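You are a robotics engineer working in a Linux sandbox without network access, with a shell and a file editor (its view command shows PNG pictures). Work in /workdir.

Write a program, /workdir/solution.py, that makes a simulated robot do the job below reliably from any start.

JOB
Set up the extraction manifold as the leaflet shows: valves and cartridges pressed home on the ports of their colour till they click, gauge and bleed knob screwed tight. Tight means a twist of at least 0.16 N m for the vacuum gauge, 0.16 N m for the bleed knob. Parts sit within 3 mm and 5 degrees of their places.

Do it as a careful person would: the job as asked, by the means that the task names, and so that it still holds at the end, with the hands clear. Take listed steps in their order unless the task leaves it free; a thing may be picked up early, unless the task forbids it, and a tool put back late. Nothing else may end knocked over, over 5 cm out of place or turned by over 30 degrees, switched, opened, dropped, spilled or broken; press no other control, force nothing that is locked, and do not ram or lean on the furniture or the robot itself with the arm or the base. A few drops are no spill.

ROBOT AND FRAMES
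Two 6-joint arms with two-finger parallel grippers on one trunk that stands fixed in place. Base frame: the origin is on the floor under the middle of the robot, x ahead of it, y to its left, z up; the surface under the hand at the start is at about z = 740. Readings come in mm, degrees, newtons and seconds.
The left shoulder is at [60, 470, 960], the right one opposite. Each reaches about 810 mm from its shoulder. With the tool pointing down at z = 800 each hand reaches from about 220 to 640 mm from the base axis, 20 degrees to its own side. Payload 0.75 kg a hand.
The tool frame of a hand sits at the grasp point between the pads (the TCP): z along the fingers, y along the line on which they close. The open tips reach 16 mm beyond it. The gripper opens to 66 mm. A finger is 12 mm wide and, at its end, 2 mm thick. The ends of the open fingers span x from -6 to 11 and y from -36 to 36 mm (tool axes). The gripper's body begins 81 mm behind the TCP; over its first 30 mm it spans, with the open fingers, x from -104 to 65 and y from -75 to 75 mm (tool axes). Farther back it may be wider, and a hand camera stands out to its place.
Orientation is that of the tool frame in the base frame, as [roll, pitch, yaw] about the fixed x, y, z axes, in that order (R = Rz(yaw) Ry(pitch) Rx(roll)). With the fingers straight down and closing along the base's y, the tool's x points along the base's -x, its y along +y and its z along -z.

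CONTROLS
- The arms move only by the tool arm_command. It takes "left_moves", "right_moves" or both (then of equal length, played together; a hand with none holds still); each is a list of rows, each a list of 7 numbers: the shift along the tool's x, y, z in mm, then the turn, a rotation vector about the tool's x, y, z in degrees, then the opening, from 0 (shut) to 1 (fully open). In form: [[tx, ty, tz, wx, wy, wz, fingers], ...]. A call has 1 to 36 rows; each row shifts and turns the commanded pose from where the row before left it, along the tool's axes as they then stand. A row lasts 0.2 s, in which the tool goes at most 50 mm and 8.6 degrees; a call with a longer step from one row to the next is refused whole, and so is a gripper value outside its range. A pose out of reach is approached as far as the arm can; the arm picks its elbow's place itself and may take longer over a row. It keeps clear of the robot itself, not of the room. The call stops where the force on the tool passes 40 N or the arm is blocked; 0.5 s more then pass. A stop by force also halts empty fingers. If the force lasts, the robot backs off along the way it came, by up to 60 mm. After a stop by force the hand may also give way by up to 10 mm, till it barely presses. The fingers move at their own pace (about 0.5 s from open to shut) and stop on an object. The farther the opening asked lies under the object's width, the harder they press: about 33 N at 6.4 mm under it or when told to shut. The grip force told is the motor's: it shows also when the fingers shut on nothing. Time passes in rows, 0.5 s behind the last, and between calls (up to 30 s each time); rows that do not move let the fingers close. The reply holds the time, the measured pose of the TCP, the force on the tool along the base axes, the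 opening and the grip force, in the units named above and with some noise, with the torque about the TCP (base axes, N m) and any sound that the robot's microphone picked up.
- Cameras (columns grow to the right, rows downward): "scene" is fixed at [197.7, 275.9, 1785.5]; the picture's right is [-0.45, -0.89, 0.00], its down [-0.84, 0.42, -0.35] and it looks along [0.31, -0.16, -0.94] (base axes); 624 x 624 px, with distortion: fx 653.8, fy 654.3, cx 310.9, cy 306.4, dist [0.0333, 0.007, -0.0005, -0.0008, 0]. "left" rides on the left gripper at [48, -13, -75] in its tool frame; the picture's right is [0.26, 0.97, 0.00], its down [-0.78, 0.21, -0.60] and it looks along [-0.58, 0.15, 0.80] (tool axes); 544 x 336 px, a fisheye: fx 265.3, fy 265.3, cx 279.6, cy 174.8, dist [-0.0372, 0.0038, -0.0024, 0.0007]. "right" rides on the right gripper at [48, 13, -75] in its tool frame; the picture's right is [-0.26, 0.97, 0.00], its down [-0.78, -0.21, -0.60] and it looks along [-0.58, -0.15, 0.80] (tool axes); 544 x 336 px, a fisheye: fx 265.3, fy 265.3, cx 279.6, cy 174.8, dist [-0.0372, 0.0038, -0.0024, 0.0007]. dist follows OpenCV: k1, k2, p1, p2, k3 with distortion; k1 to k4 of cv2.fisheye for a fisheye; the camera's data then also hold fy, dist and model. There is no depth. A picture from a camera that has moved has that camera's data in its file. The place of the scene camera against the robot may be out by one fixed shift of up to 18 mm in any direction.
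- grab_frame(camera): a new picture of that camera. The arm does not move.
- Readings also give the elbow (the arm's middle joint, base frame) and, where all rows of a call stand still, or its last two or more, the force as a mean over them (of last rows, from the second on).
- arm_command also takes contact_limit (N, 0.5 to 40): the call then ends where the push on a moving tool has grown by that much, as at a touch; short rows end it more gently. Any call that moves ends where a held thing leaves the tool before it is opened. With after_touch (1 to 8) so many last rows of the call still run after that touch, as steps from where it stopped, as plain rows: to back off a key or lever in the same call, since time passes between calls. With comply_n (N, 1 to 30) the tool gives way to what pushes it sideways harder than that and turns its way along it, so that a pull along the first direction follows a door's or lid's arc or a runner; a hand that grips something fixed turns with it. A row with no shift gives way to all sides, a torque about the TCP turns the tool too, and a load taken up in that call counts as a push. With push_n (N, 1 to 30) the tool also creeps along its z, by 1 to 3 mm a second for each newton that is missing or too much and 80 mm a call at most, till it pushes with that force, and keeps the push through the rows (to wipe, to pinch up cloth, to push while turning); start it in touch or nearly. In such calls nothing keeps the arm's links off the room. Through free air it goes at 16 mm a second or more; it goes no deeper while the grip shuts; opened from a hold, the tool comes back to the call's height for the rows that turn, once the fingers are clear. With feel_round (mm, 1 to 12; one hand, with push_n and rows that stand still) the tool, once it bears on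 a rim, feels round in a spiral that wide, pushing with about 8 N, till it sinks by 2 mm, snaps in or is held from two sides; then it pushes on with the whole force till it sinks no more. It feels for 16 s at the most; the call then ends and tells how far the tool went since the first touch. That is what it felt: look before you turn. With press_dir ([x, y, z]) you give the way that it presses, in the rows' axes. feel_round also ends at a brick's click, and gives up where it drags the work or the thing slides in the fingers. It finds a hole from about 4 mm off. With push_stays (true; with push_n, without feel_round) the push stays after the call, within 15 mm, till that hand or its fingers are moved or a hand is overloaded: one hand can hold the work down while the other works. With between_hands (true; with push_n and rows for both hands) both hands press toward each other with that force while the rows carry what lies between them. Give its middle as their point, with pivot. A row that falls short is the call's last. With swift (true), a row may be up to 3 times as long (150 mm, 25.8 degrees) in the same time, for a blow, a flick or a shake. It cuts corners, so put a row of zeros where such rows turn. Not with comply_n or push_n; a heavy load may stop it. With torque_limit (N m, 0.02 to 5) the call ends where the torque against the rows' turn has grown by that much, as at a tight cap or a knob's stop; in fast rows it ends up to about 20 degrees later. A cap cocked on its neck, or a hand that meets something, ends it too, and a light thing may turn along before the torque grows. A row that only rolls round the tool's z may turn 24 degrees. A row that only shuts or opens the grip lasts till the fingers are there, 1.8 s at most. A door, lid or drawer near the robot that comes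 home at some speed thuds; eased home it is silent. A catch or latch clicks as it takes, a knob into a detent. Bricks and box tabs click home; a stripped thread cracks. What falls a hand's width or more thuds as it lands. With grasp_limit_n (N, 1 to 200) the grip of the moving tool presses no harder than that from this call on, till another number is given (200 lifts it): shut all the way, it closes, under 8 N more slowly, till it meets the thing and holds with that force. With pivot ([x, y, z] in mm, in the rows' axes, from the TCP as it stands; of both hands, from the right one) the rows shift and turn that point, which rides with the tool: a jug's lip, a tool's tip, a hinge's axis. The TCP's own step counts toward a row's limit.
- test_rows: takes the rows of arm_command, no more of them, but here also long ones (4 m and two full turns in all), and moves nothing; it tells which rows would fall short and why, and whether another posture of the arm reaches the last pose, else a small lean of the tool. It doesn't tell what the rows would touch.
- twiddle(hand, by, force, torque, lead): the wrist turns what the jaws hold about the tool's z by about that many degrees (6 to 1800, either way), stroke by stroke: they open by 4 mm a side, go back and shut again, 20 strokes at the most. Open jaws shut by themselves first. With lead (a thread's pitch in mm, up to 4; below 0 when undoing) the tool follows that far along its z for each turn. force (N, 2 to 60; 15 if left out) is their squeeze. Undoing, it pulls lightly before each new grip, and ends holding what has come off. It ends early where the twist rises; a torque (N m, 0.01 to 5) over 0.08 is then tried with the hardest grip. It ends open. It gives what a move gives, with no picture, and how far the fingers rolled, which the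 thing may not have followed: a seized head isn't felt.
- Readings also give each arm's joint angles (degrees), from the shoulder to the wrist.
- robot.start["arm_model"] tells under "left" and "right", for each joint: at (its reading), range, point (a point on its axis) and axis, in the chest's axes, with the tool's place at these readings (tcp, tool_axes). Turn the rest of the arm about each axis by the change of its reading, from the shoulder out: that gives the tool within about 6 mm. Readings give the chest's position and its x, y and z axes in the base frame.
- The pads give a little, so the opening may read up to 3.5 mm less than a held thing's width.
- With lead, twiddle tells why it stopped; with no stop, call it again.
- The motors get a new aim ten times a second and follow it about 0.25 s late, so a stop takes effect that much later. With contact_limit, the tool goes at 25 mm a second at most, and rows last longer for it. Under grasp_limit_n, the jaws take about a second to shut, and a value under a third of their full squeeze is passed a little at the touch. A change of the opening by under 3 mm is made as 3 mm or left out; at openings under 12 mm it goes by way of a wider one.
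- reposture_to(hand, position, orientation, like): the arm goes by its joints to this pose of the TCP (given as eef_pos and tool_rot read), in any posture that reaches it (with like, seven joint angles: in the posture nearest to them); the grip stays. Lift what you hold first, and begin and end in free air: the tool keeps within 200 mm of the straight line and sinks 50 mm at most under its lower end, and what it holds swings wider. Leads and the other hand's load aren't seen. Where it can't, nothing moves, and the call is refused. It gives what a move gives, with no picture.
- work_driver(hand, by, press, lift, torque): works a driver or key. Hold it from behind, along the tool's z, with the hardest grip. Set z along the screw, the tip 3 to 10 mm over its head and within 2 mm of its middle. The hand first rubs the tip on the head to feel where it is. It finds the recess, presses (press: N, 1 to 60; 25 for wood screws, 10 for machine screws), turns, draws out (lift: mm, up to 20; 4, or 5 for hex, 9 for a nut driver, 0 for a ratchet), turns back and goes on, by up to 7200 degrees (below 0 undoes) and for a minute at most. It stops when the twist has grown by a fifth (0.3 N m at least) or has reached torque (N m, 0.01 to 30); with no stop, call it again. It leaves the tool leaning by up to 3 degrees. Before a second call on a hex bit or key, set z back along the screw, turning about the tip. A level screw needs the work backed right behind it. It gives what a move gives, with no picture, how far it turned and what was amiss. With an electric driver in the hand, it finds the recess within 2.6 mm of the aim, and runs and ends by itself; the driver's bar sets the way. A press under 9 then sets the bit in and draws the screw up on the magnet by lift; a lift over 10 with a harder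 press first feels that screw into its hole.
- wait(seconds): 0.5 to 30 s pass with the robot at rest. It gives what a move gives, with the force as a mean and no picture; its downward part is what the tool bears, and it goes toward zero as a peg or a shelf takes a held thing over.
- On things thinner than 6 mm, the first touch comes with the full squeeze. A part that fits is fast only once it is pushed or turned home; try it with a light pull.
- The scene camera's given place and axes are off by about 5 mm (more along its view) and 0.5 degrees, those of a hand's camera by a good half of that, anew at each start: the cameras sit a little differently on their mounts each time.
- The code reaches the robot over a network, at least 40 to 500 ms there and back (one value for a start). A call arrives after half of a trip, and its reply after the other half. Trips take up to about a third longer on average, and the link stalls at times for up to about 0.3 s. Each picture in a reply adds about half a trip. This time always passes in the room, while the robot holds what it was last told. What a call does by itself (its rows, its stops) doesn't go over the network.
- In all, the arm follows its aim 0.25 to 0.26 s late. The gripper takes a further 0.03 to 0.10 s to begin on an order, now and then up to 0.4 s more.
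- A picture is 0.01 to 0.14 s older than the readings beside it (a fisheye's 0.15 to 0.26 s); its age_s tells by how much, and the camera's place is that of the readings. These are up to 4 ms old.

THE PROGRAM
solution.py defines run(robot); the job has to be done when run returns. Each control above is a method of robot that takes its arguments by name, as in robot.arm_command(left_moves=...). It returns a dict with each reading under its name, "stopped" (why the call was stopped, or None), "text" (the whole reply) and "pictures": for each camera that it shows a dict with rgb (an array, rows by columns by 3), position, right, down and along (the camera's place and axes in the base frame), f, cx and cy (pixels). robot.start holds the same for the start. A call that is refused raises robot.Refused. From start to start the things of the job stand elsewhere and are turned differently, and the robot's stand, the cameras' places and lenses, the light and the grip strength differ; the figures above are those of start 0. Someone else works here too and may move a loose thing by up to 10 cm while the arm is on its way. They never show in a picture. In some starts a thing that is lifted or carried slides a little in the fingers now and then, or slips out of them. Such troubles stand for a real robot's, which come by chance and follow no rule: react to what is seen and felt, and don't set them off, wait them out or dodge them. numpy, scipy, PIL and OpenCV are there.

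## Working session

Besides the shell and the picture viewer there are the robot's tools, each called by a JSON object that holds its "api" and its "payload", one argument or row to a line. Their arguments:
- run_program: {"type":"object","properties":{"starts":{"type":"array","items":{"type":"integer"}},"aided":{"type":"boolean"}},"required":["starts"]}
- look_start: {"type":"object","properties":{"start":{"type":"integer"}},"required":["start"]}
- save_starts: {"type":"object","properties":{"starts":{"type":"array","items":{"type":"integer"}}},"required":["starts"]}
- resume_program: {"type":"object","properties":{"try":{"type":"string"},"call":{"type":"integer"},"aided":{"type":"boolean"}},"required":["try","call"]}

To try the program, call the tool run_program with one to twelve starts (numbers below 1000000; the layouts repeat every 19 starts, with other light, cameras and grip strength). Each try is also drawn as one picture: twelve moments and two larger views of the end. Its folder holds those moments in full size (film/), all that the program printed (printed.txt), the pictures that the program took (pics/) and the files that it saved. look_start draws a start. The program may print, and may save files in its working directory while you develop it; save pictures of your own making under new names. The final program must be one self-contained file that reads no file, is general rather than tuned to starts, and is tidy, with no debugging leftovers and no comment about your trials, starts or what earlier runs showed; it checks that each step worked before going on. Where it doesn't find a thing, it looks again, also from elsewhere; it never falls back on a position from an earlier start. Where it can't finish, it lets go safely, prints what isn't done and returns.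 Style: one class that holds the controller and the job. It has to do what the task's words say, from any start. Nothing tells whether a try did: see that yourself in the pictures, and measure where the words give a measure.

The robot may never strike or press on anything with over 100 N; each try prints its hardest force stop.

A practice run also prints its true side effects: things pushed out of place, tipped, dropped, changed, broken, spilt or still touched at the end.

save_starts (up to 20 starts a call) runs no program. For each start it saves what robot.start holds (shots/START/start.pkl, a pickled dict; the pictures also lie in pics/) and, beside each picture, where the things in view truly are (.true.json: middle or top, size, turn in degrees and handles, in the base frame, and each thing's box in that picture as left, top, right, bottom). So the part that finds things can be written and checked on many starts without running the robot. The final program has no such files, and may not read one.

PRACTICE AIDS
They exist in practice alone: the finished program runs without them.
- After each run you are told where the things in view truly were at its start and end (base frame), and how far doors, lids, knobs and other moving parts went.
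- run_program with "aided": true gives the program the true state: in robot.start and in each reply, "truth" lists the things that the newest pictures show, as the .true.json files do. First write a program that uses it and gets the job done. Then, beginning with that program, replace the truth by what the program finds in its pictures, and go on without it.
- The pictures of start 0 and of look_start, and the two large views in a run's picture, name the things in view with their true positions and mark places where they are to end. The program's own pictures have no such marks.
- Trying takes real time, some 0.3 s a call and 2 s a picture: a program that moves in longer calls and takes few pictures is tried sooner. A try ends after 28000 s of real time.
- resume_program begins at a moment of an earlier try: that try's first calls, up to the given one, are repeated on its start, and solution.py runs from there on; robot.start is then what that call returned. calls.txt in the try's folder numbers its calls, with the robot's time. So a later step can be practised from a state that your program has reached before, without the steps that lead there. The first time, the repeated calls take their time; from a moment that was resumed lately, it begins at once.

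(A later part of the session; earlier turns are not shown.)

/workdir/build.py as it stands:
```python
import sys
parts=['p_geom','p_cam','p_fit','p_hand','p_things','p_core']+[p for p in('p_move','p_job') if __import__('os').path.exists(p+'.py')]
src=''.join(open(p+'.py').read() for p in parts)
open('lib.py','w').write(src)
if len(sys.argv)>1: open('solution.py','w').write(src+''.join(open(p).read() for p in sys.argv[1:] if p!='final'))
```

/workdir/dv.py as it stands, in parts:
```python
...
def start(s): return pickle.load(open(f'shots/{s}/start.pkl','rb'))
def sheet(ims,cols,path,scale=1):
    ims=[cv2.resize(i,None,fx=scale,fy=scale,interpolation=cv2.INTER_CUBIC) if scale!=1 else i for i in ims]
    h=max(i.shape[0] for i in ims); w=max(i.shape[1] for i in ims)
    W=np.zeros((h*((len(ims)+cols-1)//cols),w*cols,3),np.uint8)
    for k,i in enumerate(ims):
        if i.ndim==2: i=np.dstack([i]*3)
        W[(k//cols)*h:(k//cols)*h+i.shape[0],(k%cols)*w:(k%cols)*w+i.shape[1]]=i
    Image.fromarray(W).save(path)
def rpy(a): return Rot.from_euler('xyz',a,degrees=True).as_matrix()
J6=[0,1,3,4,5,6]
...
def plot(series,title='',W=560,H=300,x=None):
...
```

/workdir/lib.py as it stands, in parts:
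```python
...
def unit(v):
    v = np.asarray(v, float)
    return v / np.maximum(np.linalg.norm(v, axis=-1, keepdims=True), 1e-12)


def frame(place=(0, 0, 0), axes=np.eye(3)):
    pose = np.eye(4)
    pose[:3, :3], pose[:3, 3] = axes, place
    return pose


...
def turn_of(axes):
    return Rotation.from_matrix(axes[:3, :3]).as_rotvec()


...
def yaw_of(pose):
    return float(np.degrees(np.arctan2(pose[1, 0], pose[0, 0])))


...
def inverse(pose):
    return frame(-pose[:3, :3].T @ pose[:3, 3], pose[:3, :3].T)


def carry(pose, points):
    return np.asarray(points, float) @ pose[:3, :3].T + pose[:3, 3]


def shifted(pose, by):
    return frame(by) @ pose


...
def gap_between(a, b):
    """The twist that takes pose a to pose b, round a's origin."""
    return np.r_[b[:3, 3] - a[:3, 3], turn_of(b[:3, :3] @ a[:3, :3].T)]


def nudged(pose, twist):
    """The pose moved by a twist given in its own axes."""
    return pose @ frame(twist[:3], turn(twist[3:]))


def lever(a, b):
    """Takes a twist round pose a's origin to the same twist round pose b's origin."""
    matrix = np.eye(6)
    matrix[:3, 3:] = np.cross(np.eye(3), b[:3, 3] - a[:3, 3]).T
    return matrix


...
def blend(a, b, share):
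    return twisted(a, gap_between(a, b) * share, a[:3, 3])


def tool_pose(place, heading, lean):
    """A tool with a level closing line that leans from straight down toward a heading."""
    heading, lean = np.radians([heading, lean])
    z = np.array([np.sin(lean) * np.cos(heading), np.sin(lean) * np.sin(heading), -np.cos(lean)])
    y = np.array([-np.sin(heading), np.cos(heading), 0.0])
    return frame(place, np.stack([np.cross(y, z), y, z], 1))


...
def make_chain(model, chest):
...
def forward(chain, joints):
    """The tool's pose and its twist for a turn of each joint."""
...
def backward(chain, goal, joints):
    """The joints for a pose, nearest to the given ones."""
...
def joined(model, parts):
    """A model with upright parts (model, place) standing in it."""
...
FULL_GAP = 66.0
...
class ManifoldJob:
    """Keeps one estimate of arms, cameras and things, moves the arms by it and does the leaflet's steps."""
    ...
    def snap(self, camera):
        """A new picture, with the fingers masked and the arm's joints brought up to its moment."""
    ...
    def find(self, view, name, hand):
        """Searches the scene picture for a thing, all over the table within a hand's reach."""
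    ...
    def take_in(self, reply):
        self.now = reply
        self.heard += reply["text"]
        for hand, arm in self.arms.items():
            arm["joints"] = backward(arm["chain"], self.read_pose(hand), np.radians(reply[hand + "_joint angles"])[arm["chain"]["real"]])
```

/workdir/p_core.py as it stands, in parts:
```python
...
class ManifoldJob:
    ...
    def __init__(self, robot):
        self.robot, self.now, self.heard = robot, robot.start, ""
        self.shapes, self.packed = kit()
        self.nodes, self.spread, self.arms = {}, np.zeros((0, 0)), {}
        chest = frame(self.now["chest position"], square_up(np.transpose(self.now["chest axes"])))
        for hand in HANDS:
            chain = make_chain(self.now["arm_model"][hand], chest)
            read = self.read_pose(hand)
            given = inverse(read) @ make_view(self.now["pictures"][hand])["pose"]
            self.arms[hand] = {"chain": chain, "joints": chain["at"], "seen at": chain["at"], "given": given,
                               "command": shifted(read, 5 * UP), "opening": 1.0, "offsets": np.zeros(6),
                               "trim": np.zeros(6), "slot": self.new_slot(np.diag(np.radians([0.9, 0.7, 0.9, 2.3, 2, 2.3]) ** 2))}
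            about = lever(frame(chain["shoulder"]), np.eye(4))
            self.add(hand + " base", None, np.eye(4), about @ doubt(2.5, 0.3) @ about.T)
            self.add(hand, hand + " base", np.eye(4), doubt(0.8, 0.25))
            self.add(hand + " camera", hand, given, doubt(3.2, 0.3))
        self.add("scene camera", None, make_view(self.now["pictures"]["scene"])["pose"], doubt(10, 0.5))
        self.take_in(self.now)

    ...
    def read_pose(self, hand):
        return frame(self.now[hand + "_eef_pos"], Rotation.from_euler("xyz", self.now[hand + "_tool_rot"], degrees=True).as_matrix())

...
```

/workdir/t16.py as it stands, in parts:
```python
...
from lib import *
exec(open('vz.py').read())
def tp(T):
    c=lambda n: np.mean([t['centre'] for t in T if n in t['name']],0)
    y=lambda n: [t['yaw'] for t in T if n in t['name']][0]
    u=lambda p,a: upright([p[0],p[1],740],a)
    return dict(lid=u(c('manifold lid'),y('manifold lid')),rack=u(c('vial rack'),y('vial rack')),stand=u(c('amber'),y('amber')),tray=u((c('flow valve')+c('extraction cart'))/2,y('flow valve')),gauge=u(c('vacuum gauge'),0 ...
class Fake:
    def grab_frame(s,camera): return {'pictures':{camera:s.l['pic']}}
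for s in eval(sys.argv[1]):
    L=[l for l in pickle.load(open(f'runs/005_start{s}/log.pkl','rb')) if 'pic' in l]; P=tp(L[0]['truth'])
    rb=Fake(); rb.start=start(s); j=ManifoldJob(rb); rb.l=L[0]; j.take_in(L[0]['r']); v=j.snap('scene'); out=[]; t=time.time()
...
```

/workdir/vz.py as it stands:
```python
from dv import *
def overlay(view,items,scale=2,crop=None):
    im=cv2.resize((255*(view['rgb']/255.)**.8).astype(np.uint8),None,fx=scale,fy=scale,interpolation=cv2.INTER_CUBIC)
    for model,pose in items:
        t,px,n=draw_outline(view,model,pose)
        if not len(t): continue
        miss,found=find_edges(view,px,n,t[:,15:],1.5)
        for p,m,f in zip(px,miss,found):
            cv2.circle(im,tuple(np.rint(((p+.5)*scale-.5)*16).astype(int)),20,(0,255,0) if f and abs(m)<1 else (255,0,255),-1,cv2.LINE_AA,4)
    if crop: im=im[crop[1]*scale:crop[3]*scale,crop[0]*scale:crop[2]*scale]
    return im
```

View /workdir/v/a.png

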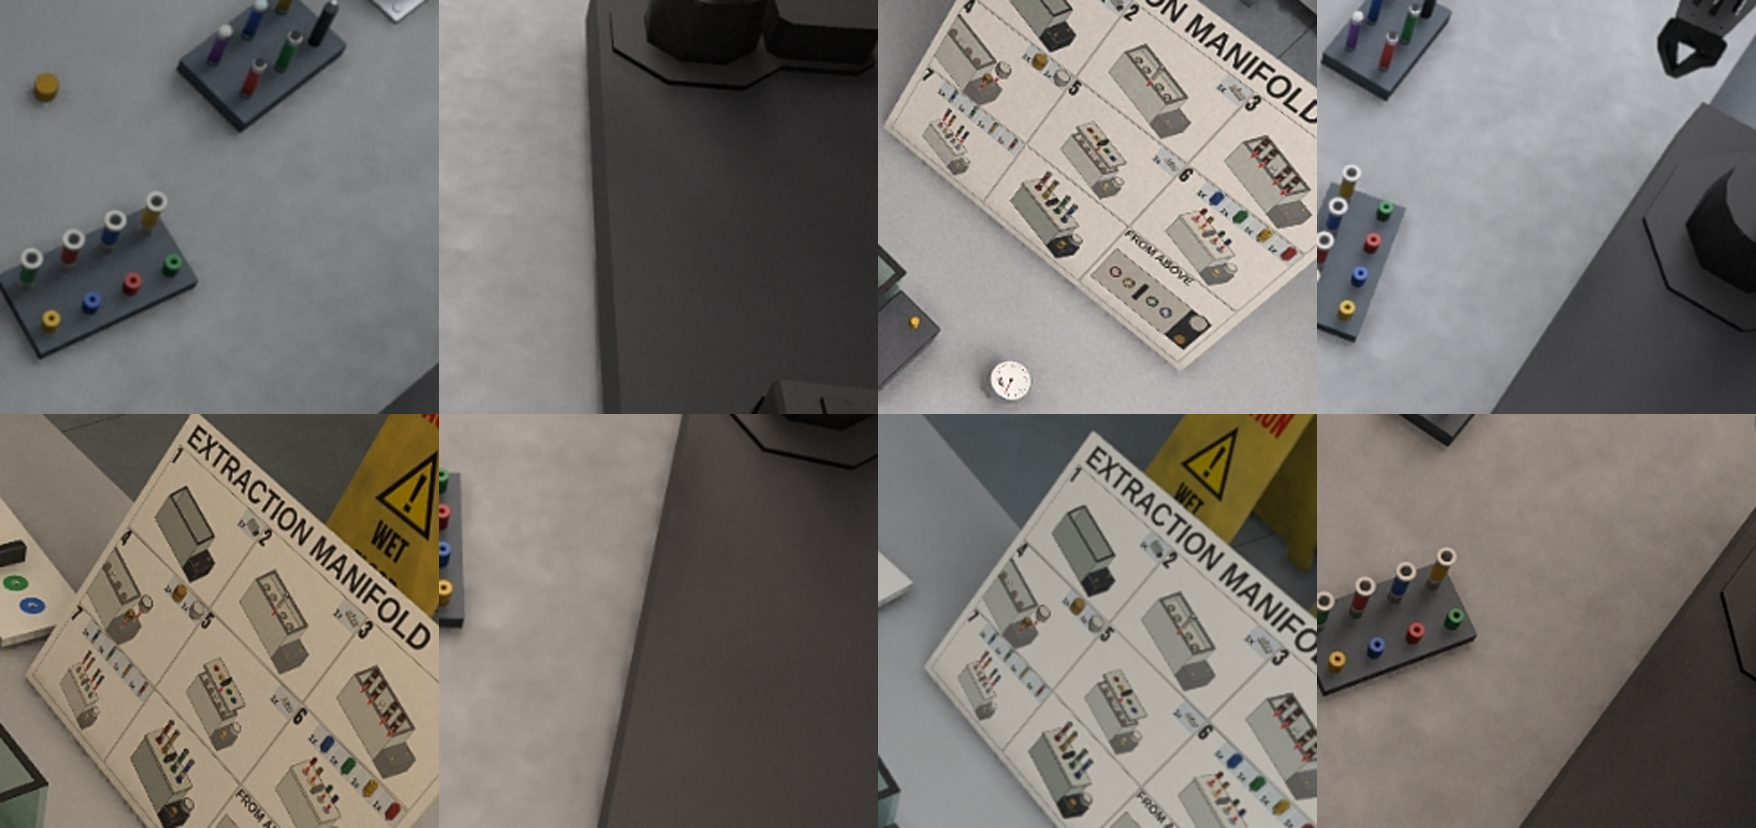

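```bash
cd /workdir && cat > t20.py <<'E'
import sys,time
from dv import *
from lib import *
import lib
exec(open('vz.py').read())
exec(open('t16.py').read().split('for s in eval')[0].split("exec(open('vz.py').read())")[1])
ims=[]
bf=lib.best_fit
for s,n in ((2,'gauge'),(8,'tray')):
    L=[l for l in pickle.load(open(f'runs/005_start{s}/log.pkl','rb')) if 'pic' in l]; P=tp(L[0]['truth'])
    rb=Fake(); rb.start=start(s); j=ManifoldJob(rb); rb.l=L[0]; j.take_in(L[0]['r']); v=j.snap('scene')
    got=[]
    def spy(f):
        f=list(f); got.append(f); return bf(f)
    lib.best_fit=spy
    ok=j.find(v,n,'right'); f=bf(got[0]); print(yaw_of(f['pose']),yaw_of(P[n]))
    model = joined(j.shapes[n], [(j.shapes[part], at) for part, (holder, at) in j.packed.items() if holder == n])
    ims.append(cv2.resize(overlay(v,[(model,f['pose'])],3),None,fx=.5,fy=.5,interpolation=cv2.INTER_AREA))
sheet(ims,2,'v/a.png')
E
python3 t20.py
```

```text
-6.933916408037084e-06 0.0
-65.89460908293032 -66.0
```

View /workdir/v/a.png

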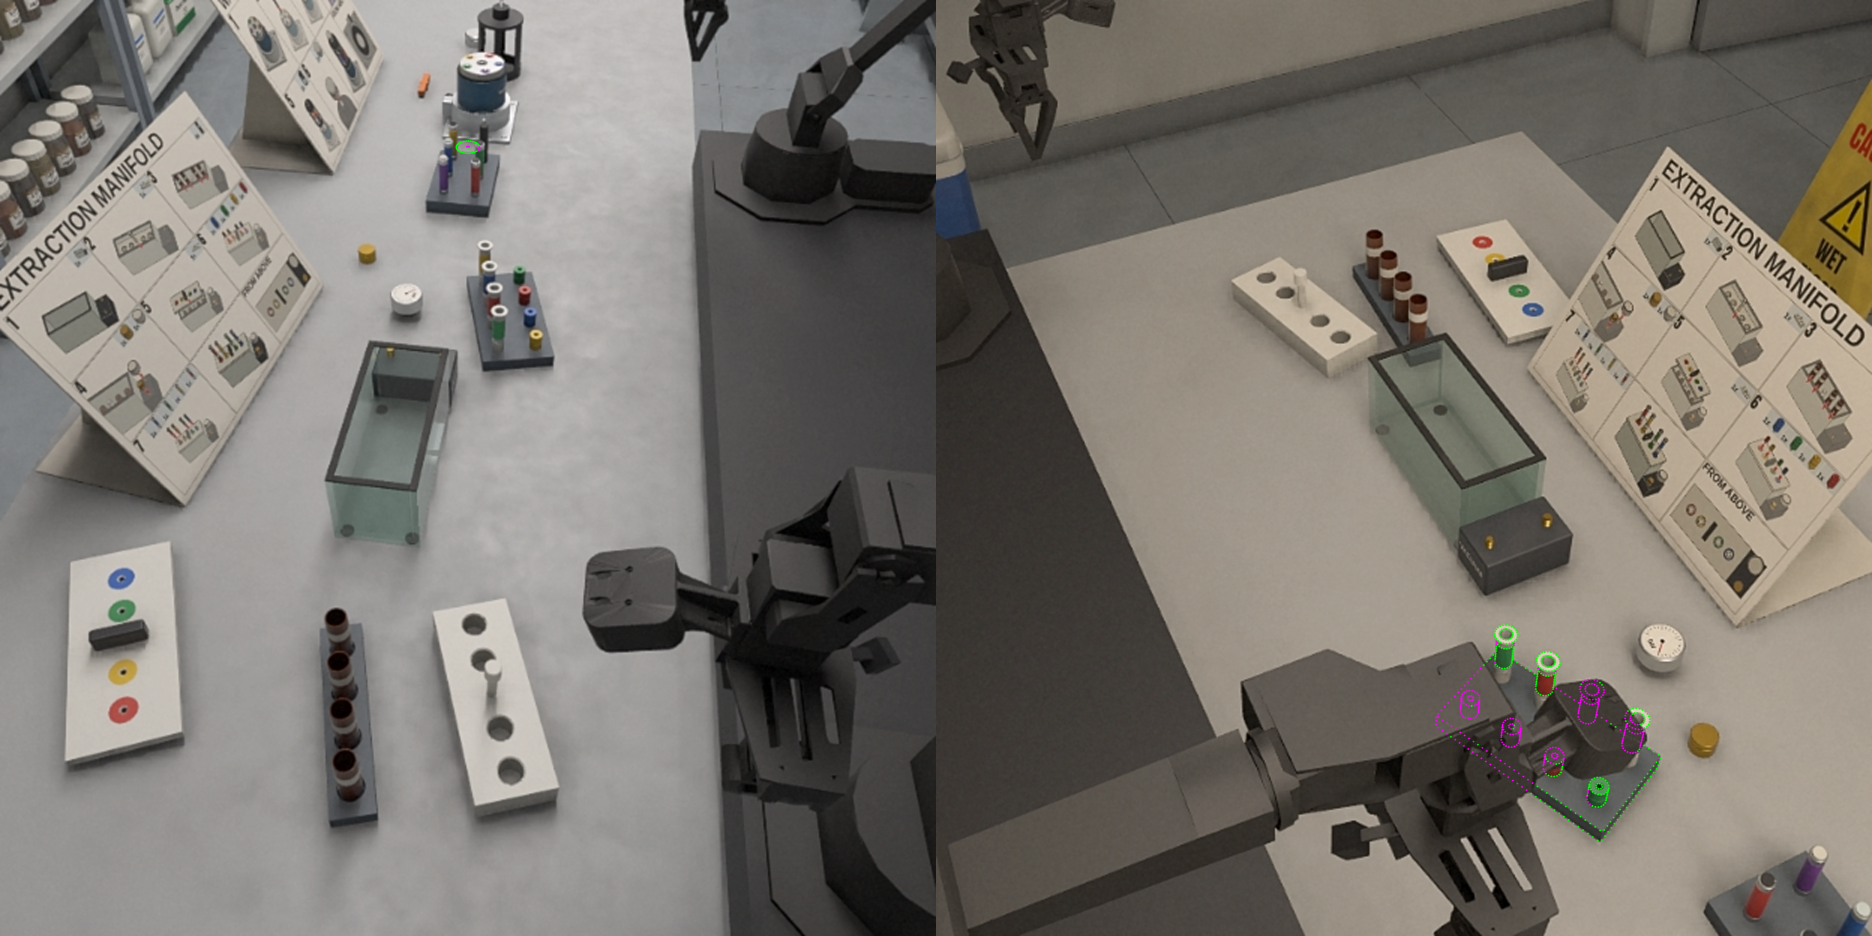

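```bash
cd /workdir && python3 - <<'E'
from dv import *
for s in range(19):
    st=start(s); p=st['pictures']['scene']; T=json.load(open(f'shots/{s}/pics/000_scene.true.json'))['things']
    print(s,np.array(p['position']),np.array(p['along']),round(p['f']),st['left_eef_pos'],st['right_eef_pos'],st['left_tool_rot'],st['chest position'], sorted({t['name'] for t in T}-{'amber vial','flow valve','extraction cartridge','vial rack','manifold lid','bleed knob','vacuum gauge'}))
E
```

```text
0 [ 197.7  275.9 1785.5] [ 0.31 -0.16 -0.94] 654 [331.2, 123.4, 982.9] [264.5, -118.3, 1070.7] [179.4, -0.6, -180.0] [0.0, 0.1, 960.0] []
1 [ 139.8  316.4 2121.5] [ 0.26 -0.21 -0.94] 810 [328.7, 132.2, 1056.3] [354.0, -222.5, 1031.3] [179.4, -0.4, 179.9] [0.1, 0.0, 959.9] []
2 [ 363.8  721.  1552.5] [ 0.09 -0.64 -0.76] 581 [325.7, 140.1, 1045.4] [261.7, -126.3, 1083.3] [179.5, -0.4, -180.0] [-0.0, 0.1, 960.0] []
3 [ 259.3 -182.3 1785.1] [ 0.16  0.18 -0.97] 549 [346.1, 74.1, 1022.3] [308.6, -174.2, 1111.4] [179.3, -0.5, 179.9] [0.0, 0.1, 960.0] []
4 [ 192.8  194.4 1798.5] [ 0.27 -0.16 -0.95] 570 [342.4, 91.8, 1003.8] [367.2, -200.6, 1019.1] [179.4, -0.4, 179.9] [-0.0, 0.0, 960.1] []
5 [ 253.7  280.2 1784.5] [ 0.2  -0.27 -0.94] 532 [270.6, 104.1, 1067.0] [317.8, -155.5, 1067.3] [179.4, -0.2, 179.8] [0.0, 0.1, 960.1] []
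6 [   8.   214.2 2081.6] [ 0.4  -0.12 -0.91] 774 [343.4, 86.2, 982.8] [300.2, -187.8, 1081.8] [179.3, -0.4, 179.9] [-0.1, -0.1, 960.1] []
7 [ 138.8  245.2 1780.6] [ 0.36 -0.23 -0.91] 531 [282.4, 65.2, 1066.7] [361.3, -210.6, 1046.8] [179.4, -0.4, 179.9] [0.0, -0.1, 960.1] []
8 [  59.5 -766.4 1754.7] [ 0.31  0.63 -0.71] 842 [330.7, 125.7, 982.5] [379.0, -176.1, 983.8] [179.4, -0.6, 179.9] [-0.0, -0.1, 960.1] []
9 [ 299.   538.6 1815.5] [ 0.12 -0.41 -0.9 ] 694 [347.0, 692.2, 1008.8] [350.1, -228.6, 1031.8] [-178.7, -1.7, -179.9] [0.0, 0.1, 959.8] []
10 [ 206.6  230.9 1821.7] [ 0.28 -0.21 -0.94] 550 [278.1, 83.2, 1065.7] [294.0, -197.6, 1098.1] [179.5, -0.2, 179.9] [-0.0, 0.0, 960.0] []
11 [ 257.9   44.4 1840.8] [ 0.16 -0.01 -0.99] 659 [343.0, 87.9, 982.8] [260.5, -127.0, 1084.0] [179.4, -0.3, 179.9] [-0.1, 0.0, 960.0] []
12 [ 264.4 -447.2 1616.6] [ 0.22  0.51 -0.83] 542 [330.4, 127.9, 1006.3] [323.0, -144.4, 1013.6] [179.4, -0.4, 180.0] [0.1, -0.0, 960.0] []
13 [ 251.1  150.4 1786.6] [ 0.18 -0.07 -0.98] 583 [267.8, 111.3, 1070.9] [371.8, -190.5, 983.8] [179.5, -0.2, -179.9] [-0.1, 0.2, 959.9] []
14 [ 251.3  245.  1767.1] [ 0.25 -0.21 -0.95] 543 [339.5, 100.5, 983.3] [373.9, -187.3, 1013.0] [179.4, -0.4, 179.9] [0.0, -0.1, 960.1] []
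15 [ 205.9  308.3 1747.7] [ 0.27 -0.28 -0.92] 548 [336.0, 110.7, 1009.6] [321.3, -148.6, 1026.5] [179.4, -0.4, 179.9] [0.1, -0.1, 960.0] []
16 [ 295.8  247.5 1826.5] [ 0.15 -0.2  -0.97] 572 [324.6, 142.0, 1058.9] [297.0, -193.4, 1104.8] [179.6, -0.4, 180.0] [0.1, -0.1, 960.0] []
17 [ 234.8  291.1 1816. ] [ 0.18 -0.22 -0.96] 559 [322.8, 146.1, 1019.8] [310.1, -171.5, 1070.4] [179.5, -0.5, 179.9] [-0.1, -0.0, 959.9] []
18 [ 231.3  217.5 1809.6] [ 0.22 -0.18 -0.96] 524 [330.2, 128.6, 1011.2] [318.2, -154.9, 1035.9] [179.3, -0.4, 179.9] [0.0, -0.1, 959.9] []
```

```bash
cd /workdir && for f in t11.py t12.py t13.py t14.py t15.py; do echo "# $f"; cat $f; done | cut -c1-260; python3 -c "
import pickle
L=pickle.load(open('runs/007_start0/log.pkl','rb')); print(L[5]['r']['text'])"
```

```text
# t11.py
exec(open('ba.py').read())
rows=[]
for run,s in [('004_start1',1),('003_start0',0)]+[(f'005_start{s}',s) for s in(1,2,3,5,8,9,12,16)]:
    L=[l for l in pickle.load(open(f'runs/{run}/log.pkl','rb')) if 'p' in l]; st=start(s); K_={h:Kin(st['arm_model'][h]) for h in('left','right')}
    prev={h:np.radians(np.array(st[h+'_joint angles'])[J6]) for h in K_}
    for l in L:
        h=l['h']; r=l['r']; k=K_[h]
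        if r['stopped']: break
        q0=np.radians(np.array(r[h+'_joint angles'])[J6]); T=rpyT(r,h); q=k.ik(T[:3,3],T[:3,:3],q0); qc=k.ik(l['p'],l['R'],q0)
        p,R,J,A,P=k.fk(q,True); w=np.r_[np.array(r[h+'_contact_force'])/1000,r[h+'_wrist_torque']]
        g=np.array([sum(w_*A[i]@np.cross(m-P[i],[0,0,-9.81e-3]) for m,w_,last in((P[2],1.0,1),(P[4],.7,3),(p-100*R[:,2],.9,5)) if i<=last) for i in range(6)])
        rows.append(dict(run=run,h=h,tag=l['tag'],q=q,qr=q0,lag=qc-q,tau=J.T@w,dq=q-prev[h],g=g,F=w)); prev[h]=q
pickle.dump(rows,open('lag.pkl','wb'))
import PIL.ImageDraw as ID
def scat(x,y,c,title,W=420):
    im=Image.new('RGB',(W,W),'white'); d=ID.Draw(im); x0,x1,y0,y1=x.min(),x.max(),y.min(),y.max()
    f=lambda a,b:(20+(a-x0)/(x1-x0+1e-9)*(W-40),W-20-(b-y0)/(y1-y0+1e-9)*(W-40))
    d.line([f(x0,0),f(x1,0)],fill='grey'); d.line([f(0,y0),f(0,y1)],fill='grey')
    for a,b,cc in zip(x,y,c): u,v=f(a,b); d.ellipse([u-2,v-2,u+2,v+2],fill=cc)
    d.text((4,2),f'{title} x[{x0:.2f},{x1:.2f}] y[{y0:.2f},{y1:.2f}]',fill='black'); return np.array(im)
R_=[r for r in rows if 'press' not in r['tag']]
lag=np.degrees([r['lag'] for r in R_]); tau=np.array([r['tau'] for r in R_]); dq=np.degrees([r['dq'] for r in R_]); g=np.array([r['g'] for r in R_])
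ims=[scat(lag[:,i],tau[:,i],['red' if d>.1 else 'blue' if d<-.1 else 'green' for d in dq[:,i]],f'j{i} tau vs lag') for i in range(6)]
ims+=[scat(g[:,i] if i in(1,2,3,4) else dq[:,i],lag[:,i],['red' if d>.1 else 'blue' if d<-.1 else 'green' for d in dq[:,i]],f'j{i} lag vs g') for i in range(6)]
sheet(ims,4,'v/a.png')
print(np.degrees(np.std([r['q']-r['qr'] for r in rows],0)), set(r['tag'] for r in rows))
# t12.py
exec(open('ba.py').read())
rows=pickle.load(open('lag.pkl','rb')); rows=[r for r in rows if r['tag'] not in('press',)]
groups=sorted(set((r['run'],r['h']) for r in rows)); 
# lag_i = J^-1 D(6 per group) + a_i*sgn + b_i*g + c_i*sgn*|g|
A=[];y=[];I=[];RR=[]
for r in rows:
    s=int(r['run'].split('start')[1]); st=start(s) if 'st' not in dir() or s!=s0 else st; s0=s; k=Kin(st['arm_model'][r['h']]); p,R,J=k.fk(r['q'])
    Ji=np.linalg.inv(J)@adj(np.array(st[r['h']+'_eef_pos']),p); gi=groups.index((r['run'],r['h']))
    for i in range(6):
        if abs(np.degrees(r['dq'][i]))<.3: continue
        a=np.zeros(6*len(groups)+24); a[6*gi:6*gi+6]=-Ji[i]; sg=np.sign(r['dq'][i]); a[6*len(groups)+4*i:][:4]=[sg,r['g'][i],sg*abs(r['g'][i]),0]
        A.append(a); y.append(r['lag'][i]); I.append(i); RR.append(r)
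A=np.array(A);y=np.array(y);I=np.array(I); w=np.array([3,3,3,1,2,1])[I]
pri=np.r_[np.tile([1/20]*3+[1/.03]*3,len(groups)),np.ones(24)*.1]*np.radians(.7)
x=np.linalg.lstsq(np.vstack([A*w[:,None],np.diag(pri)]),np.r_[y*w,0*pri],rcond=None)[0]; res=np.degrees(y-A@x)
for j,g in enumerate(groups):
    st=start(int(g[0].split('start')[1])); d=x[6*j:6*j+6]; R=turn(d[3:])@rpy(st[g[1]+'_tool_rot'])
    print(g,st[g[1]+'_eef_pos'],st[g[1]+'_tool_rot'],d[:3],Rot.from_matrix(R).as_euler('xyz',degrees=True))
print(np.degrees(x[-24:]).reshape(6,4).round(3)); print([res[I==i].std().round(2) for i in range(6)])
for i in range(6):
    print(i,[ (round(float(np.degrees(r['q'][i])),1),round(float(np.degrees(r['dq'][i])),1),round(float(e),2)) for r,e,j in zip(RR,res,I) if j==i and r['run']=='004_start1'][:0])
# t13.py
exec(open('ba.py').read())
rows=pickle.load(open('lag.pkl','rb'))
R=[r for r in rows if r['tag'] in('db',)]
prev=None
for r in R[:64]:
    c=r['q']+r['lag']; 
    if prev is not None: print('dcmd',np.degrees(c-prev),'dq',np.degrees(r['dq']),'lag',np.degrees(r['lag']))
    prev=c
print(len(R))
# t14.py
exec(open('ba.py').read())
L=pickle.load(open(sorted(glob.glob('runs/*_start0'))[-1]+'/log.pkl','rb'))[1:]; h='left'; k=Kin(start(0)['arm_model'][h])
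Q=[];C=[];F=[];P=[]
for l in L:
    r=l['r']; q0=np.radians(np.array(r[h+'_joint angles'])[J6]); T=rpyT(r,h); Q.append(k.ik(T[:3,3],T[:3,:3],q0)); C.append(k.ik(l['p'],l['R'],q0)); F.append(r[h+'_contact_force']); P.append(np.r_[T[:3,3],l['p']])
Q=np.degrees(Q);C=np.degrees(C);F=np.array(F);P=np.array(P)
ims=[plot([Q[:,i]-Q[0,i],C[:,i]-C[0,i]],f'j{i}',800) for i in range(6)]+[plot(F.T,'F',800),plot((P-P[0]).T,'pos',800)]
sheet(ims,2,'v/a.png')
# t15.py
from dv import *
L2=[l for l in pickle.load(open('runs/003_start0/log.pkl','rb')) if 'pic' in l]
ims=[]
for i,uv,z in((20,((1292-870)/1.6,(733-538)/1.6),773),(21,None,773)):
    p=L2[i]['pic']
    if uv is None: ims.append(cv2.resize(p['rgb'],None,fx=1.7,fy=1.7)); continue
    c=onz(p,uv,z)[0]; print(c); ims.append(ortho(p,z,c[0]-25,c[0]+25,c[1]-25,c[1]+25,14))
p=L2[23]['pic']; ims.append(cv2.resize(p['rgb'][50:170,190:330],None,fx=5,fy=5,interpolation=cv2.INTER_CUBIC))
L=[l for l in pickle.load(open('runs/004_start1/log.pkl','rb')) if 'pic' in l]
ims.append(cv2.resize(L[18]['pic']['rgb'],None,fx=1.7,fy=1.7))
sheet(ims,2,'v/a.png')
time: 39.3
left_eef_pos: [540.0, 100.5, 933.1]
left_tool_rot: [-179.6, 22.0, 145.1]
left_contact_force: [3.8, -2.0, 2.3]
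left_mean force: [2.99, -2.14, 2.6]
left_wrist_torque: [0.12, 0.14, 0.0]
left_finger_gap: 65.9
left_grasp_force: 0.1
left_joint angles: [37.8, 38.6, 0.0, 58.9, -0.8, 60.5, 3.1]
left_elbow: [244.1, 327.0, 1156.9]
right_eef_pos: [264.6, -118.1, 1071.1]
right_tool_rot: [-179.4, -0.4, -180.0]
right_contact_force: [0.1, -0.7, -0.2]
right_mean force: [-0.49, -0.57, 0.05]
right_wrist_torque: [0.02, -0.03, -0.02]
right_finger_gap: 65.9
right_grasp_force: 0.1
right_joint angles: [59.8, 10.0, 0.0, 75.0, 0.1, 95.8, 59.7]
right_elbow: [116.0, -373.9, 1244.9]
left joints allow a turn about the tool's z of: [170.0, -170.0]
chest position: [0.0, 0.1, 960.0]
chest axes: [[1.0, 0.0, 0.0], [0.0, 1.0, 0.0], [0.0, 0.0, 1.0]]
```

```bash
cd /workdir && cat > t21.py <<'E'
from dv import *
from lib import *
L=pickle.load(open('runs/007_start0/log.pkl','rb'))[1:]; h='left'; ch=make_chain(start(0)['arm_model'][h],frame([0,0,960]))
Q=[];C=[];TAU=[]
for l in L:
    r=l['r']; q0=np.radians(np.array(r[h+'_joint angles'])[J6]); T=frame(r[h+'_eef_pos'],rpy(r[h+'_tool_rot'])); q=backward(ch,T,q0); Q.append(q); C.append(backward(ch,frame(l['p'],l['R']),q0))
    J=forward(ch,q)[1]; TAU.append(J.T@np.r_[np.array(r.get(h+'_mean force',r[h+'_contact_force']))/1000,r[h+'_wrist_torque']])
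Q=np.degrees(Q);C=np.degrees(C);TAU=np.array(TAU)
ims=[]
for i in range(6): ims+=[plot([Q[:,i]-Q[0,i],C[:,i]-C[0,i]],f'j{i}',800,220),plot([TAU[:,i]],f'tau{i}',800,220)]
sheet(ims,2,'v/a.png')
E
python3 t21.py
```

```text
(no output)
```

View /workdir/v/a.png

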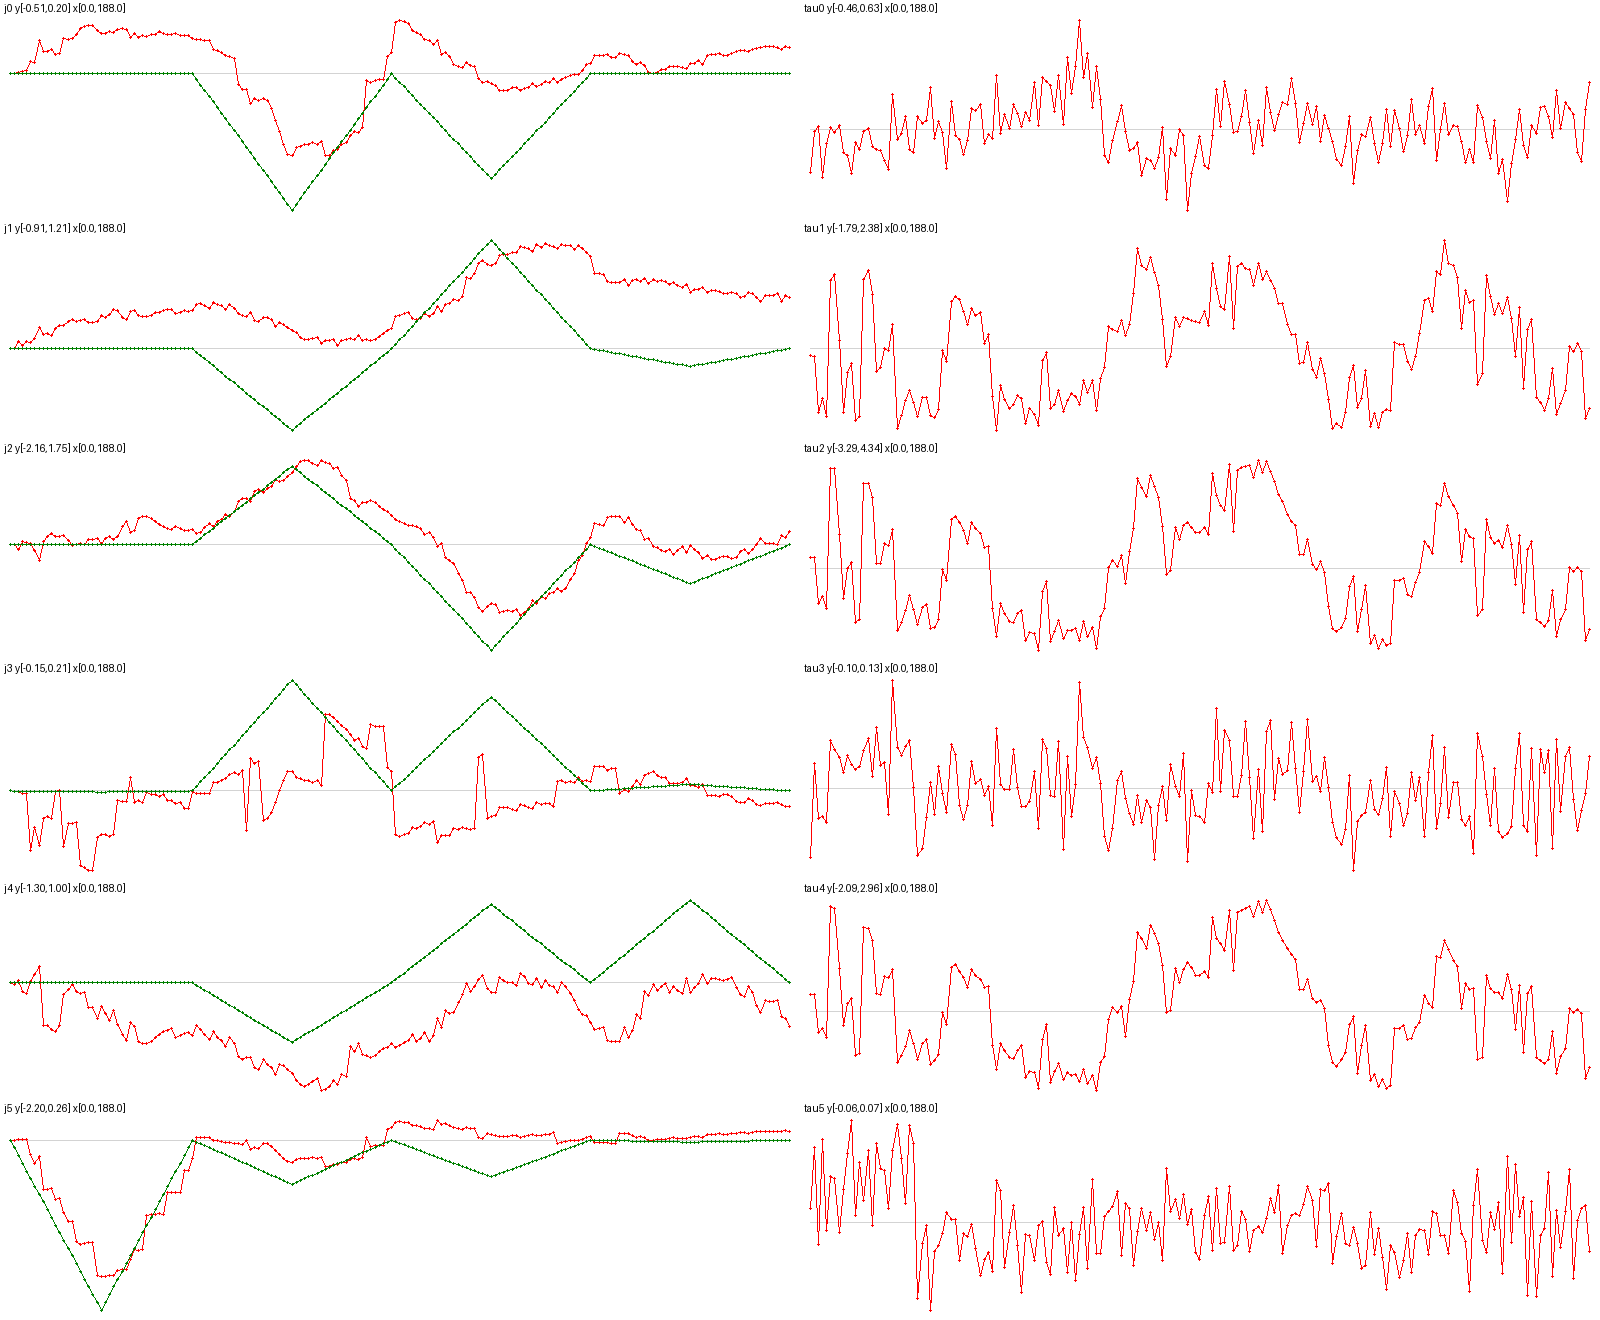

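```bash
cd /workdir && cat >> t21.py <<'E'
P=np.array([l['r'][h+'_eef_pos'] for l in L]); PC=np.array([l['p'] for l in L]); 
E=np.array([Rot.from_matrix(rpy(l['r'][h+'_tool_rot'])@l['R'].T).as_rotvec(degrees=True) for l in L]); F=np.array([l['r'].get(h+'_mean force',l['r'][h+'_contact_force']) for l in L])
ims=[plot([P[:,i]-PC[0,i],PC[:,i]-PC[0,i]],f'p{i}',800,260) for i in range(3)]+[plot(E.T,'rot',800,260),plot(F.T,'F',800,260),plot((C-Q).T,'lag',800,260)]
sheet(ims,2,'v/a.png')
E
python3 t21.py
```

```text
(no output)
```

View /workdir/v/a.png

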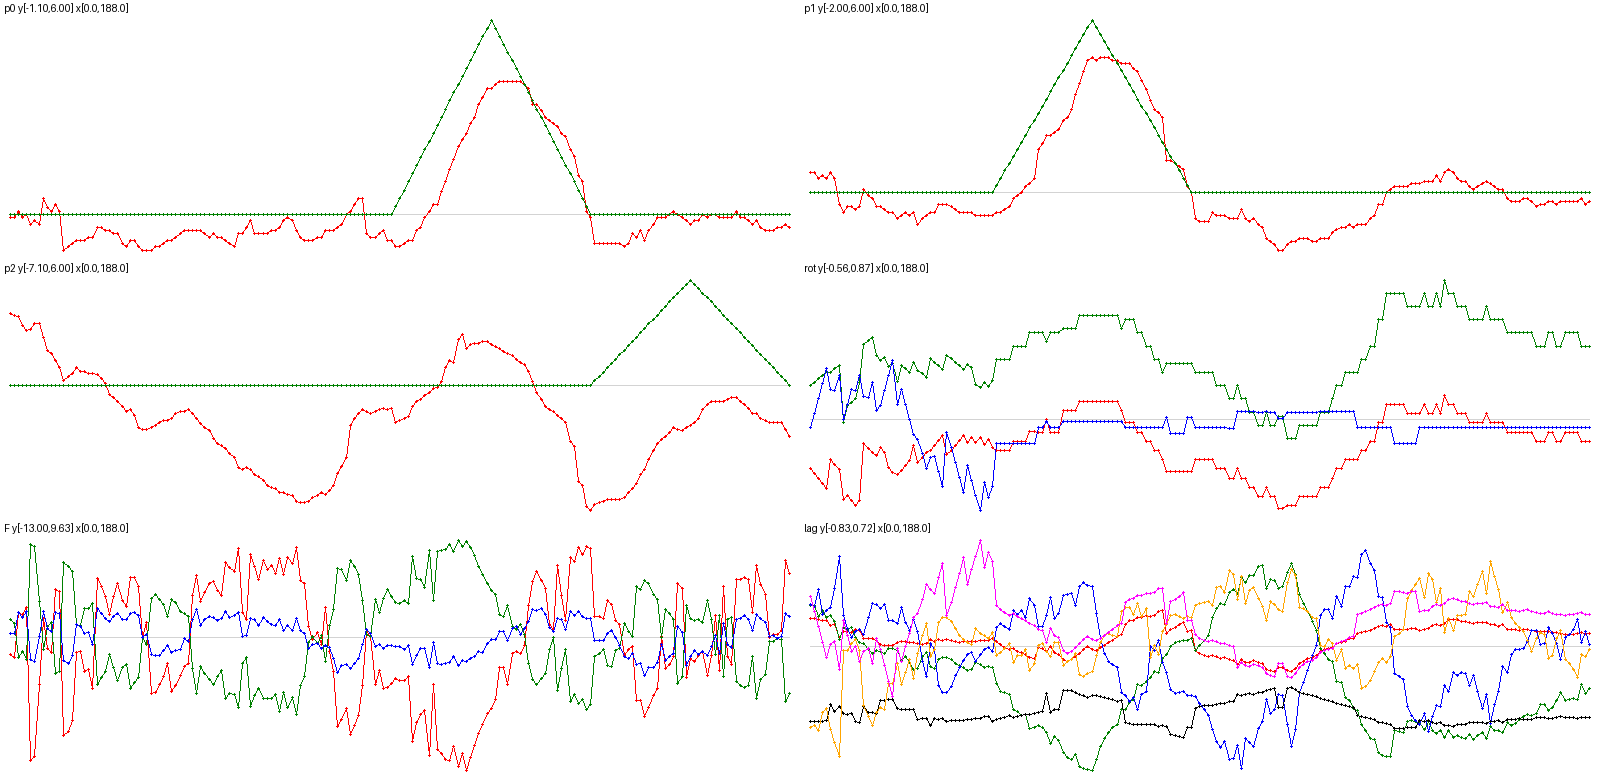

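```bash
cd /workdir && python3 - <<'E'
s=open('p_core.py').read()
s=s.replace('''"offsets": np.zeros(6),
                               "trim": np.zeros(6), "slot"''','''"offsets": np.zeros(6),
                               "slot"''')
open('p_core.py','w').write(s)
E
cat > p_move.py <<'E'

    # ------------------------------------------------------------ moving (poses are true ones, as far as they are known)

    def joints_for(self, hand, goal, near=None):
        """The joint readings at which the tool is at the goal."""
        arm = self.arms[hand]
        local = inverse(self.pose(hand + " base")) @ goal @ inverse(self.nodes[hand]["local"])
        return backward(arm["chain"], local, (arm["joints"] if near is None else near) + arm["offsets"]) - arm["offsets"]

    def stretch(self, hand, goal):
        """How far the wrist would be from the shoulder."""
        chain = self.arms[hand]["chain"]
        return np.linalg.norm(carry(goal, chain["wrist"]) - carry(self.pose(hand + " base"), chain["shoulder"]))

    def drawn_in(self, hand, goal, reach=REACH):
        """The goal, moved level toward the shoulder as far as needed to reach it."""
        chain = self.arms[hand]["chain"]
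        out = carry(goal, chain["wrist"]) - carry(self.pose(hand + " base"), chain["shoulder"])
        spare = np.sqrt(max(reach ** 2 - out[2] ** 2, 0)) - np.linalg.norm(out[:2])
        return shifted(goal, min(spare, 0) * np.append(unit(out[:2]), 0))

    def slack(self, hand, joints):
        """How far each joint sags from its aim, and how far friction makes it trail."""
        chain = self.arms[hand]["chain"]
        pose, rates = forward(chain, joints)
        wrist, body = (-(lever(pose, pose @ frame(point)) @ rates)[2] for point in (chain["wrist"], (0, 0, -100)))
        load = 0.00981 * (0.7 * wrist + 0.9 * body)
        load[1] += 0.00981 * (wrist[1] - wrist[2])
        return (np.radians(load * [0, 0.12, 0.05, 0, 0, 0]),
                np.radians([0.17, 0.57 + 0.05 * abs(load[1]), 0.9 - 0.11 * abs(load[2]), 0.1, 0.2, 0.2]))

    def send(self, hand, aims, opening=None, **options):
        """Plays a row for each aim of the joints. Gives the reason if it was stopped."""
        arm = self.arms[hand]
        arm["opening"] = arm["opening"] if opening is None else float(np.clip(opening / FULL_GAP, 0, 1))
        rows = []
        for aim in aims:
            start, goal = arm["command"], arm["command"] if aim is None else forward(arm["chain"], aim)[0]
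            twist = gap_between(start, goal)
            count = int(max(np.linalg.norm(twist[:3]) / 48, np.linalg.norm(twist[3:]) / np.radians(8.4))) + 1
            for share in np.arange(1, count + 1) / count:
                step = inverse(arm["command"]) @ blend(start, goal, share)
                row = np.round(np.r_[step[:3, 3], np.degrees(turn_of(step))], 4)
                rows.append([*row.tolist(), arm["opening"]])
                arm["command"] = nudged(arm["command"], np.r_[row[:3], np.radians(row[3:])])
        for first in range(0, len(rows), 36):
            self.take_in(self.robot.arm_command(**{hand + "_moves": rows[first:first + 36]}, **options))
            if self.now["stopped"]:
                arm["command"] = self.read_pose(hand)
                return self.now["stopped"]
        return None

    def follow(self, hand, poses, opening=None, **options):
        """Leads the tool through poses, one a row, with sag and friction made up for, and leaves it at rest."""
        arm = self.arms[hand]
        path = [arm["joints"]]
        for pose in poses:
            path.append(self.joints_for(hand, pose, path[-1]))
        aims = []
        for before, after in zip(path, path[1:]):
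            sag, drag = self.slack(hand, after)
            push = drag * np.clip((after - before) / np.radians(0.04), -1, 1)
            if not aims and len(poses) > 1:
                aims.append(before - sag + push)
            aims.append(after - sag + push)
        stopped = self.send(hand, aims + [None, None, path[-1] - sag], opening, **options)
        if not stopped:
            believed = backward(arm["chain"], arm["command"], arm["joints"])
            arm["command"] = forward(arm["chain"], believed + 0.5 * np.clip(arm["joints"] - path[-1], -0.02, 0.02))[0]
        return stopped

    def glide(self, hand, *goals, pace=30.0, opening=None, **options):
        """Takes the wrist along straight lines to the goals, easing in and out."""
        wrist, poses = frame(self.arms[hand]["chain"]["wrist"]), []
        for start, goal in zip([self.pose(hand), *goals], goals):
            twist = gap_between(start, goal)
            count = int(1.4 * max(np.linalg.norm(twist[:3]), 280 * np.linalg.norm(twist[3:])) / pace) + 1
            shares = (1 - np.cos(np.pi * np.arange(1, count + 1) / count)) / 2
            shares = 0.75 * shares + 0.25 * np.arange(1, count + 1) / count
            poses += [blend(start @ wrist, goal @ wrist, share) @ inverse(wrist) for share in shares]
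        return self.follow(hand, poses, opening, **options)

    def settle(self, hand, goal, point=PINCH, within=0.5, tries=6):
        """Corrects the tool until a point on it is where the goal has it. Gives what it still misses by."""
        for attempt in range(tries + 1):
            miss = carry(goal, point) - carry(self.pose(hand), point)
            if attempt == tries or np.linalg.norm(miss * [1, 1, 0.4]) < within or self.glide(hand, goal, pace=8):
                break
        return miss
E
sed -i 's/^SIDE = .*/&\nREACH = 588.0\nPINCH = np.array([4.0, 0.0, 12.0])/' p_core.py
cat > x1.py <<'E'

def run(robot):
    np.set_printoptions(precision=2,suppress=True,linewidth=200)
    j=ManifoldJob(robot); rng=np.random.default_rng(0)
    for h,p,hd,ln in (('left',(537,145,930),-35,20),('left',(537,0,930),-45,32),('left',(400,300,900),-20,15),('left',(740,380,880),0,50),('right',(570,-73,900),38,22),('right',(450,-200,900),30,35),('right',(537,35,930),46,40)):
        if h=='right' and j.pose('left')[1,3]<450: j.glide('left',tool_pose((250,500,1030),0,0))
        g=tool_pose(p,hd,ln); j.glide(h,shifted(g,[0,0,40])if j.stretch(h,shifted(g,[0,0,40]))<590 else g); 
        for d in ((0,0,0),(0,0,-10),(2,-2,0),(-1,0,-3),(0,1,-3),(0,0,-3)):
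            g=shifted(g,d); o=[]
            for k in range(4):
                j.glide(h,g,pace=8); m=carry(g,PINCH)-carry(j.pose(h),PINCH); o.append(m)
            print(h,round(j.stretch(h,g)),d,*o,np.degrees(gap_between(g,j.pose(h))[3:]))
        a=j.pose(h); j.take_in(robot.wait(seconds=3)); print('  drift',gap_between(a,j.pose(h))[:3],j.now['time'])
E
python3 build.py x1.py
```

```text
(no output)
```

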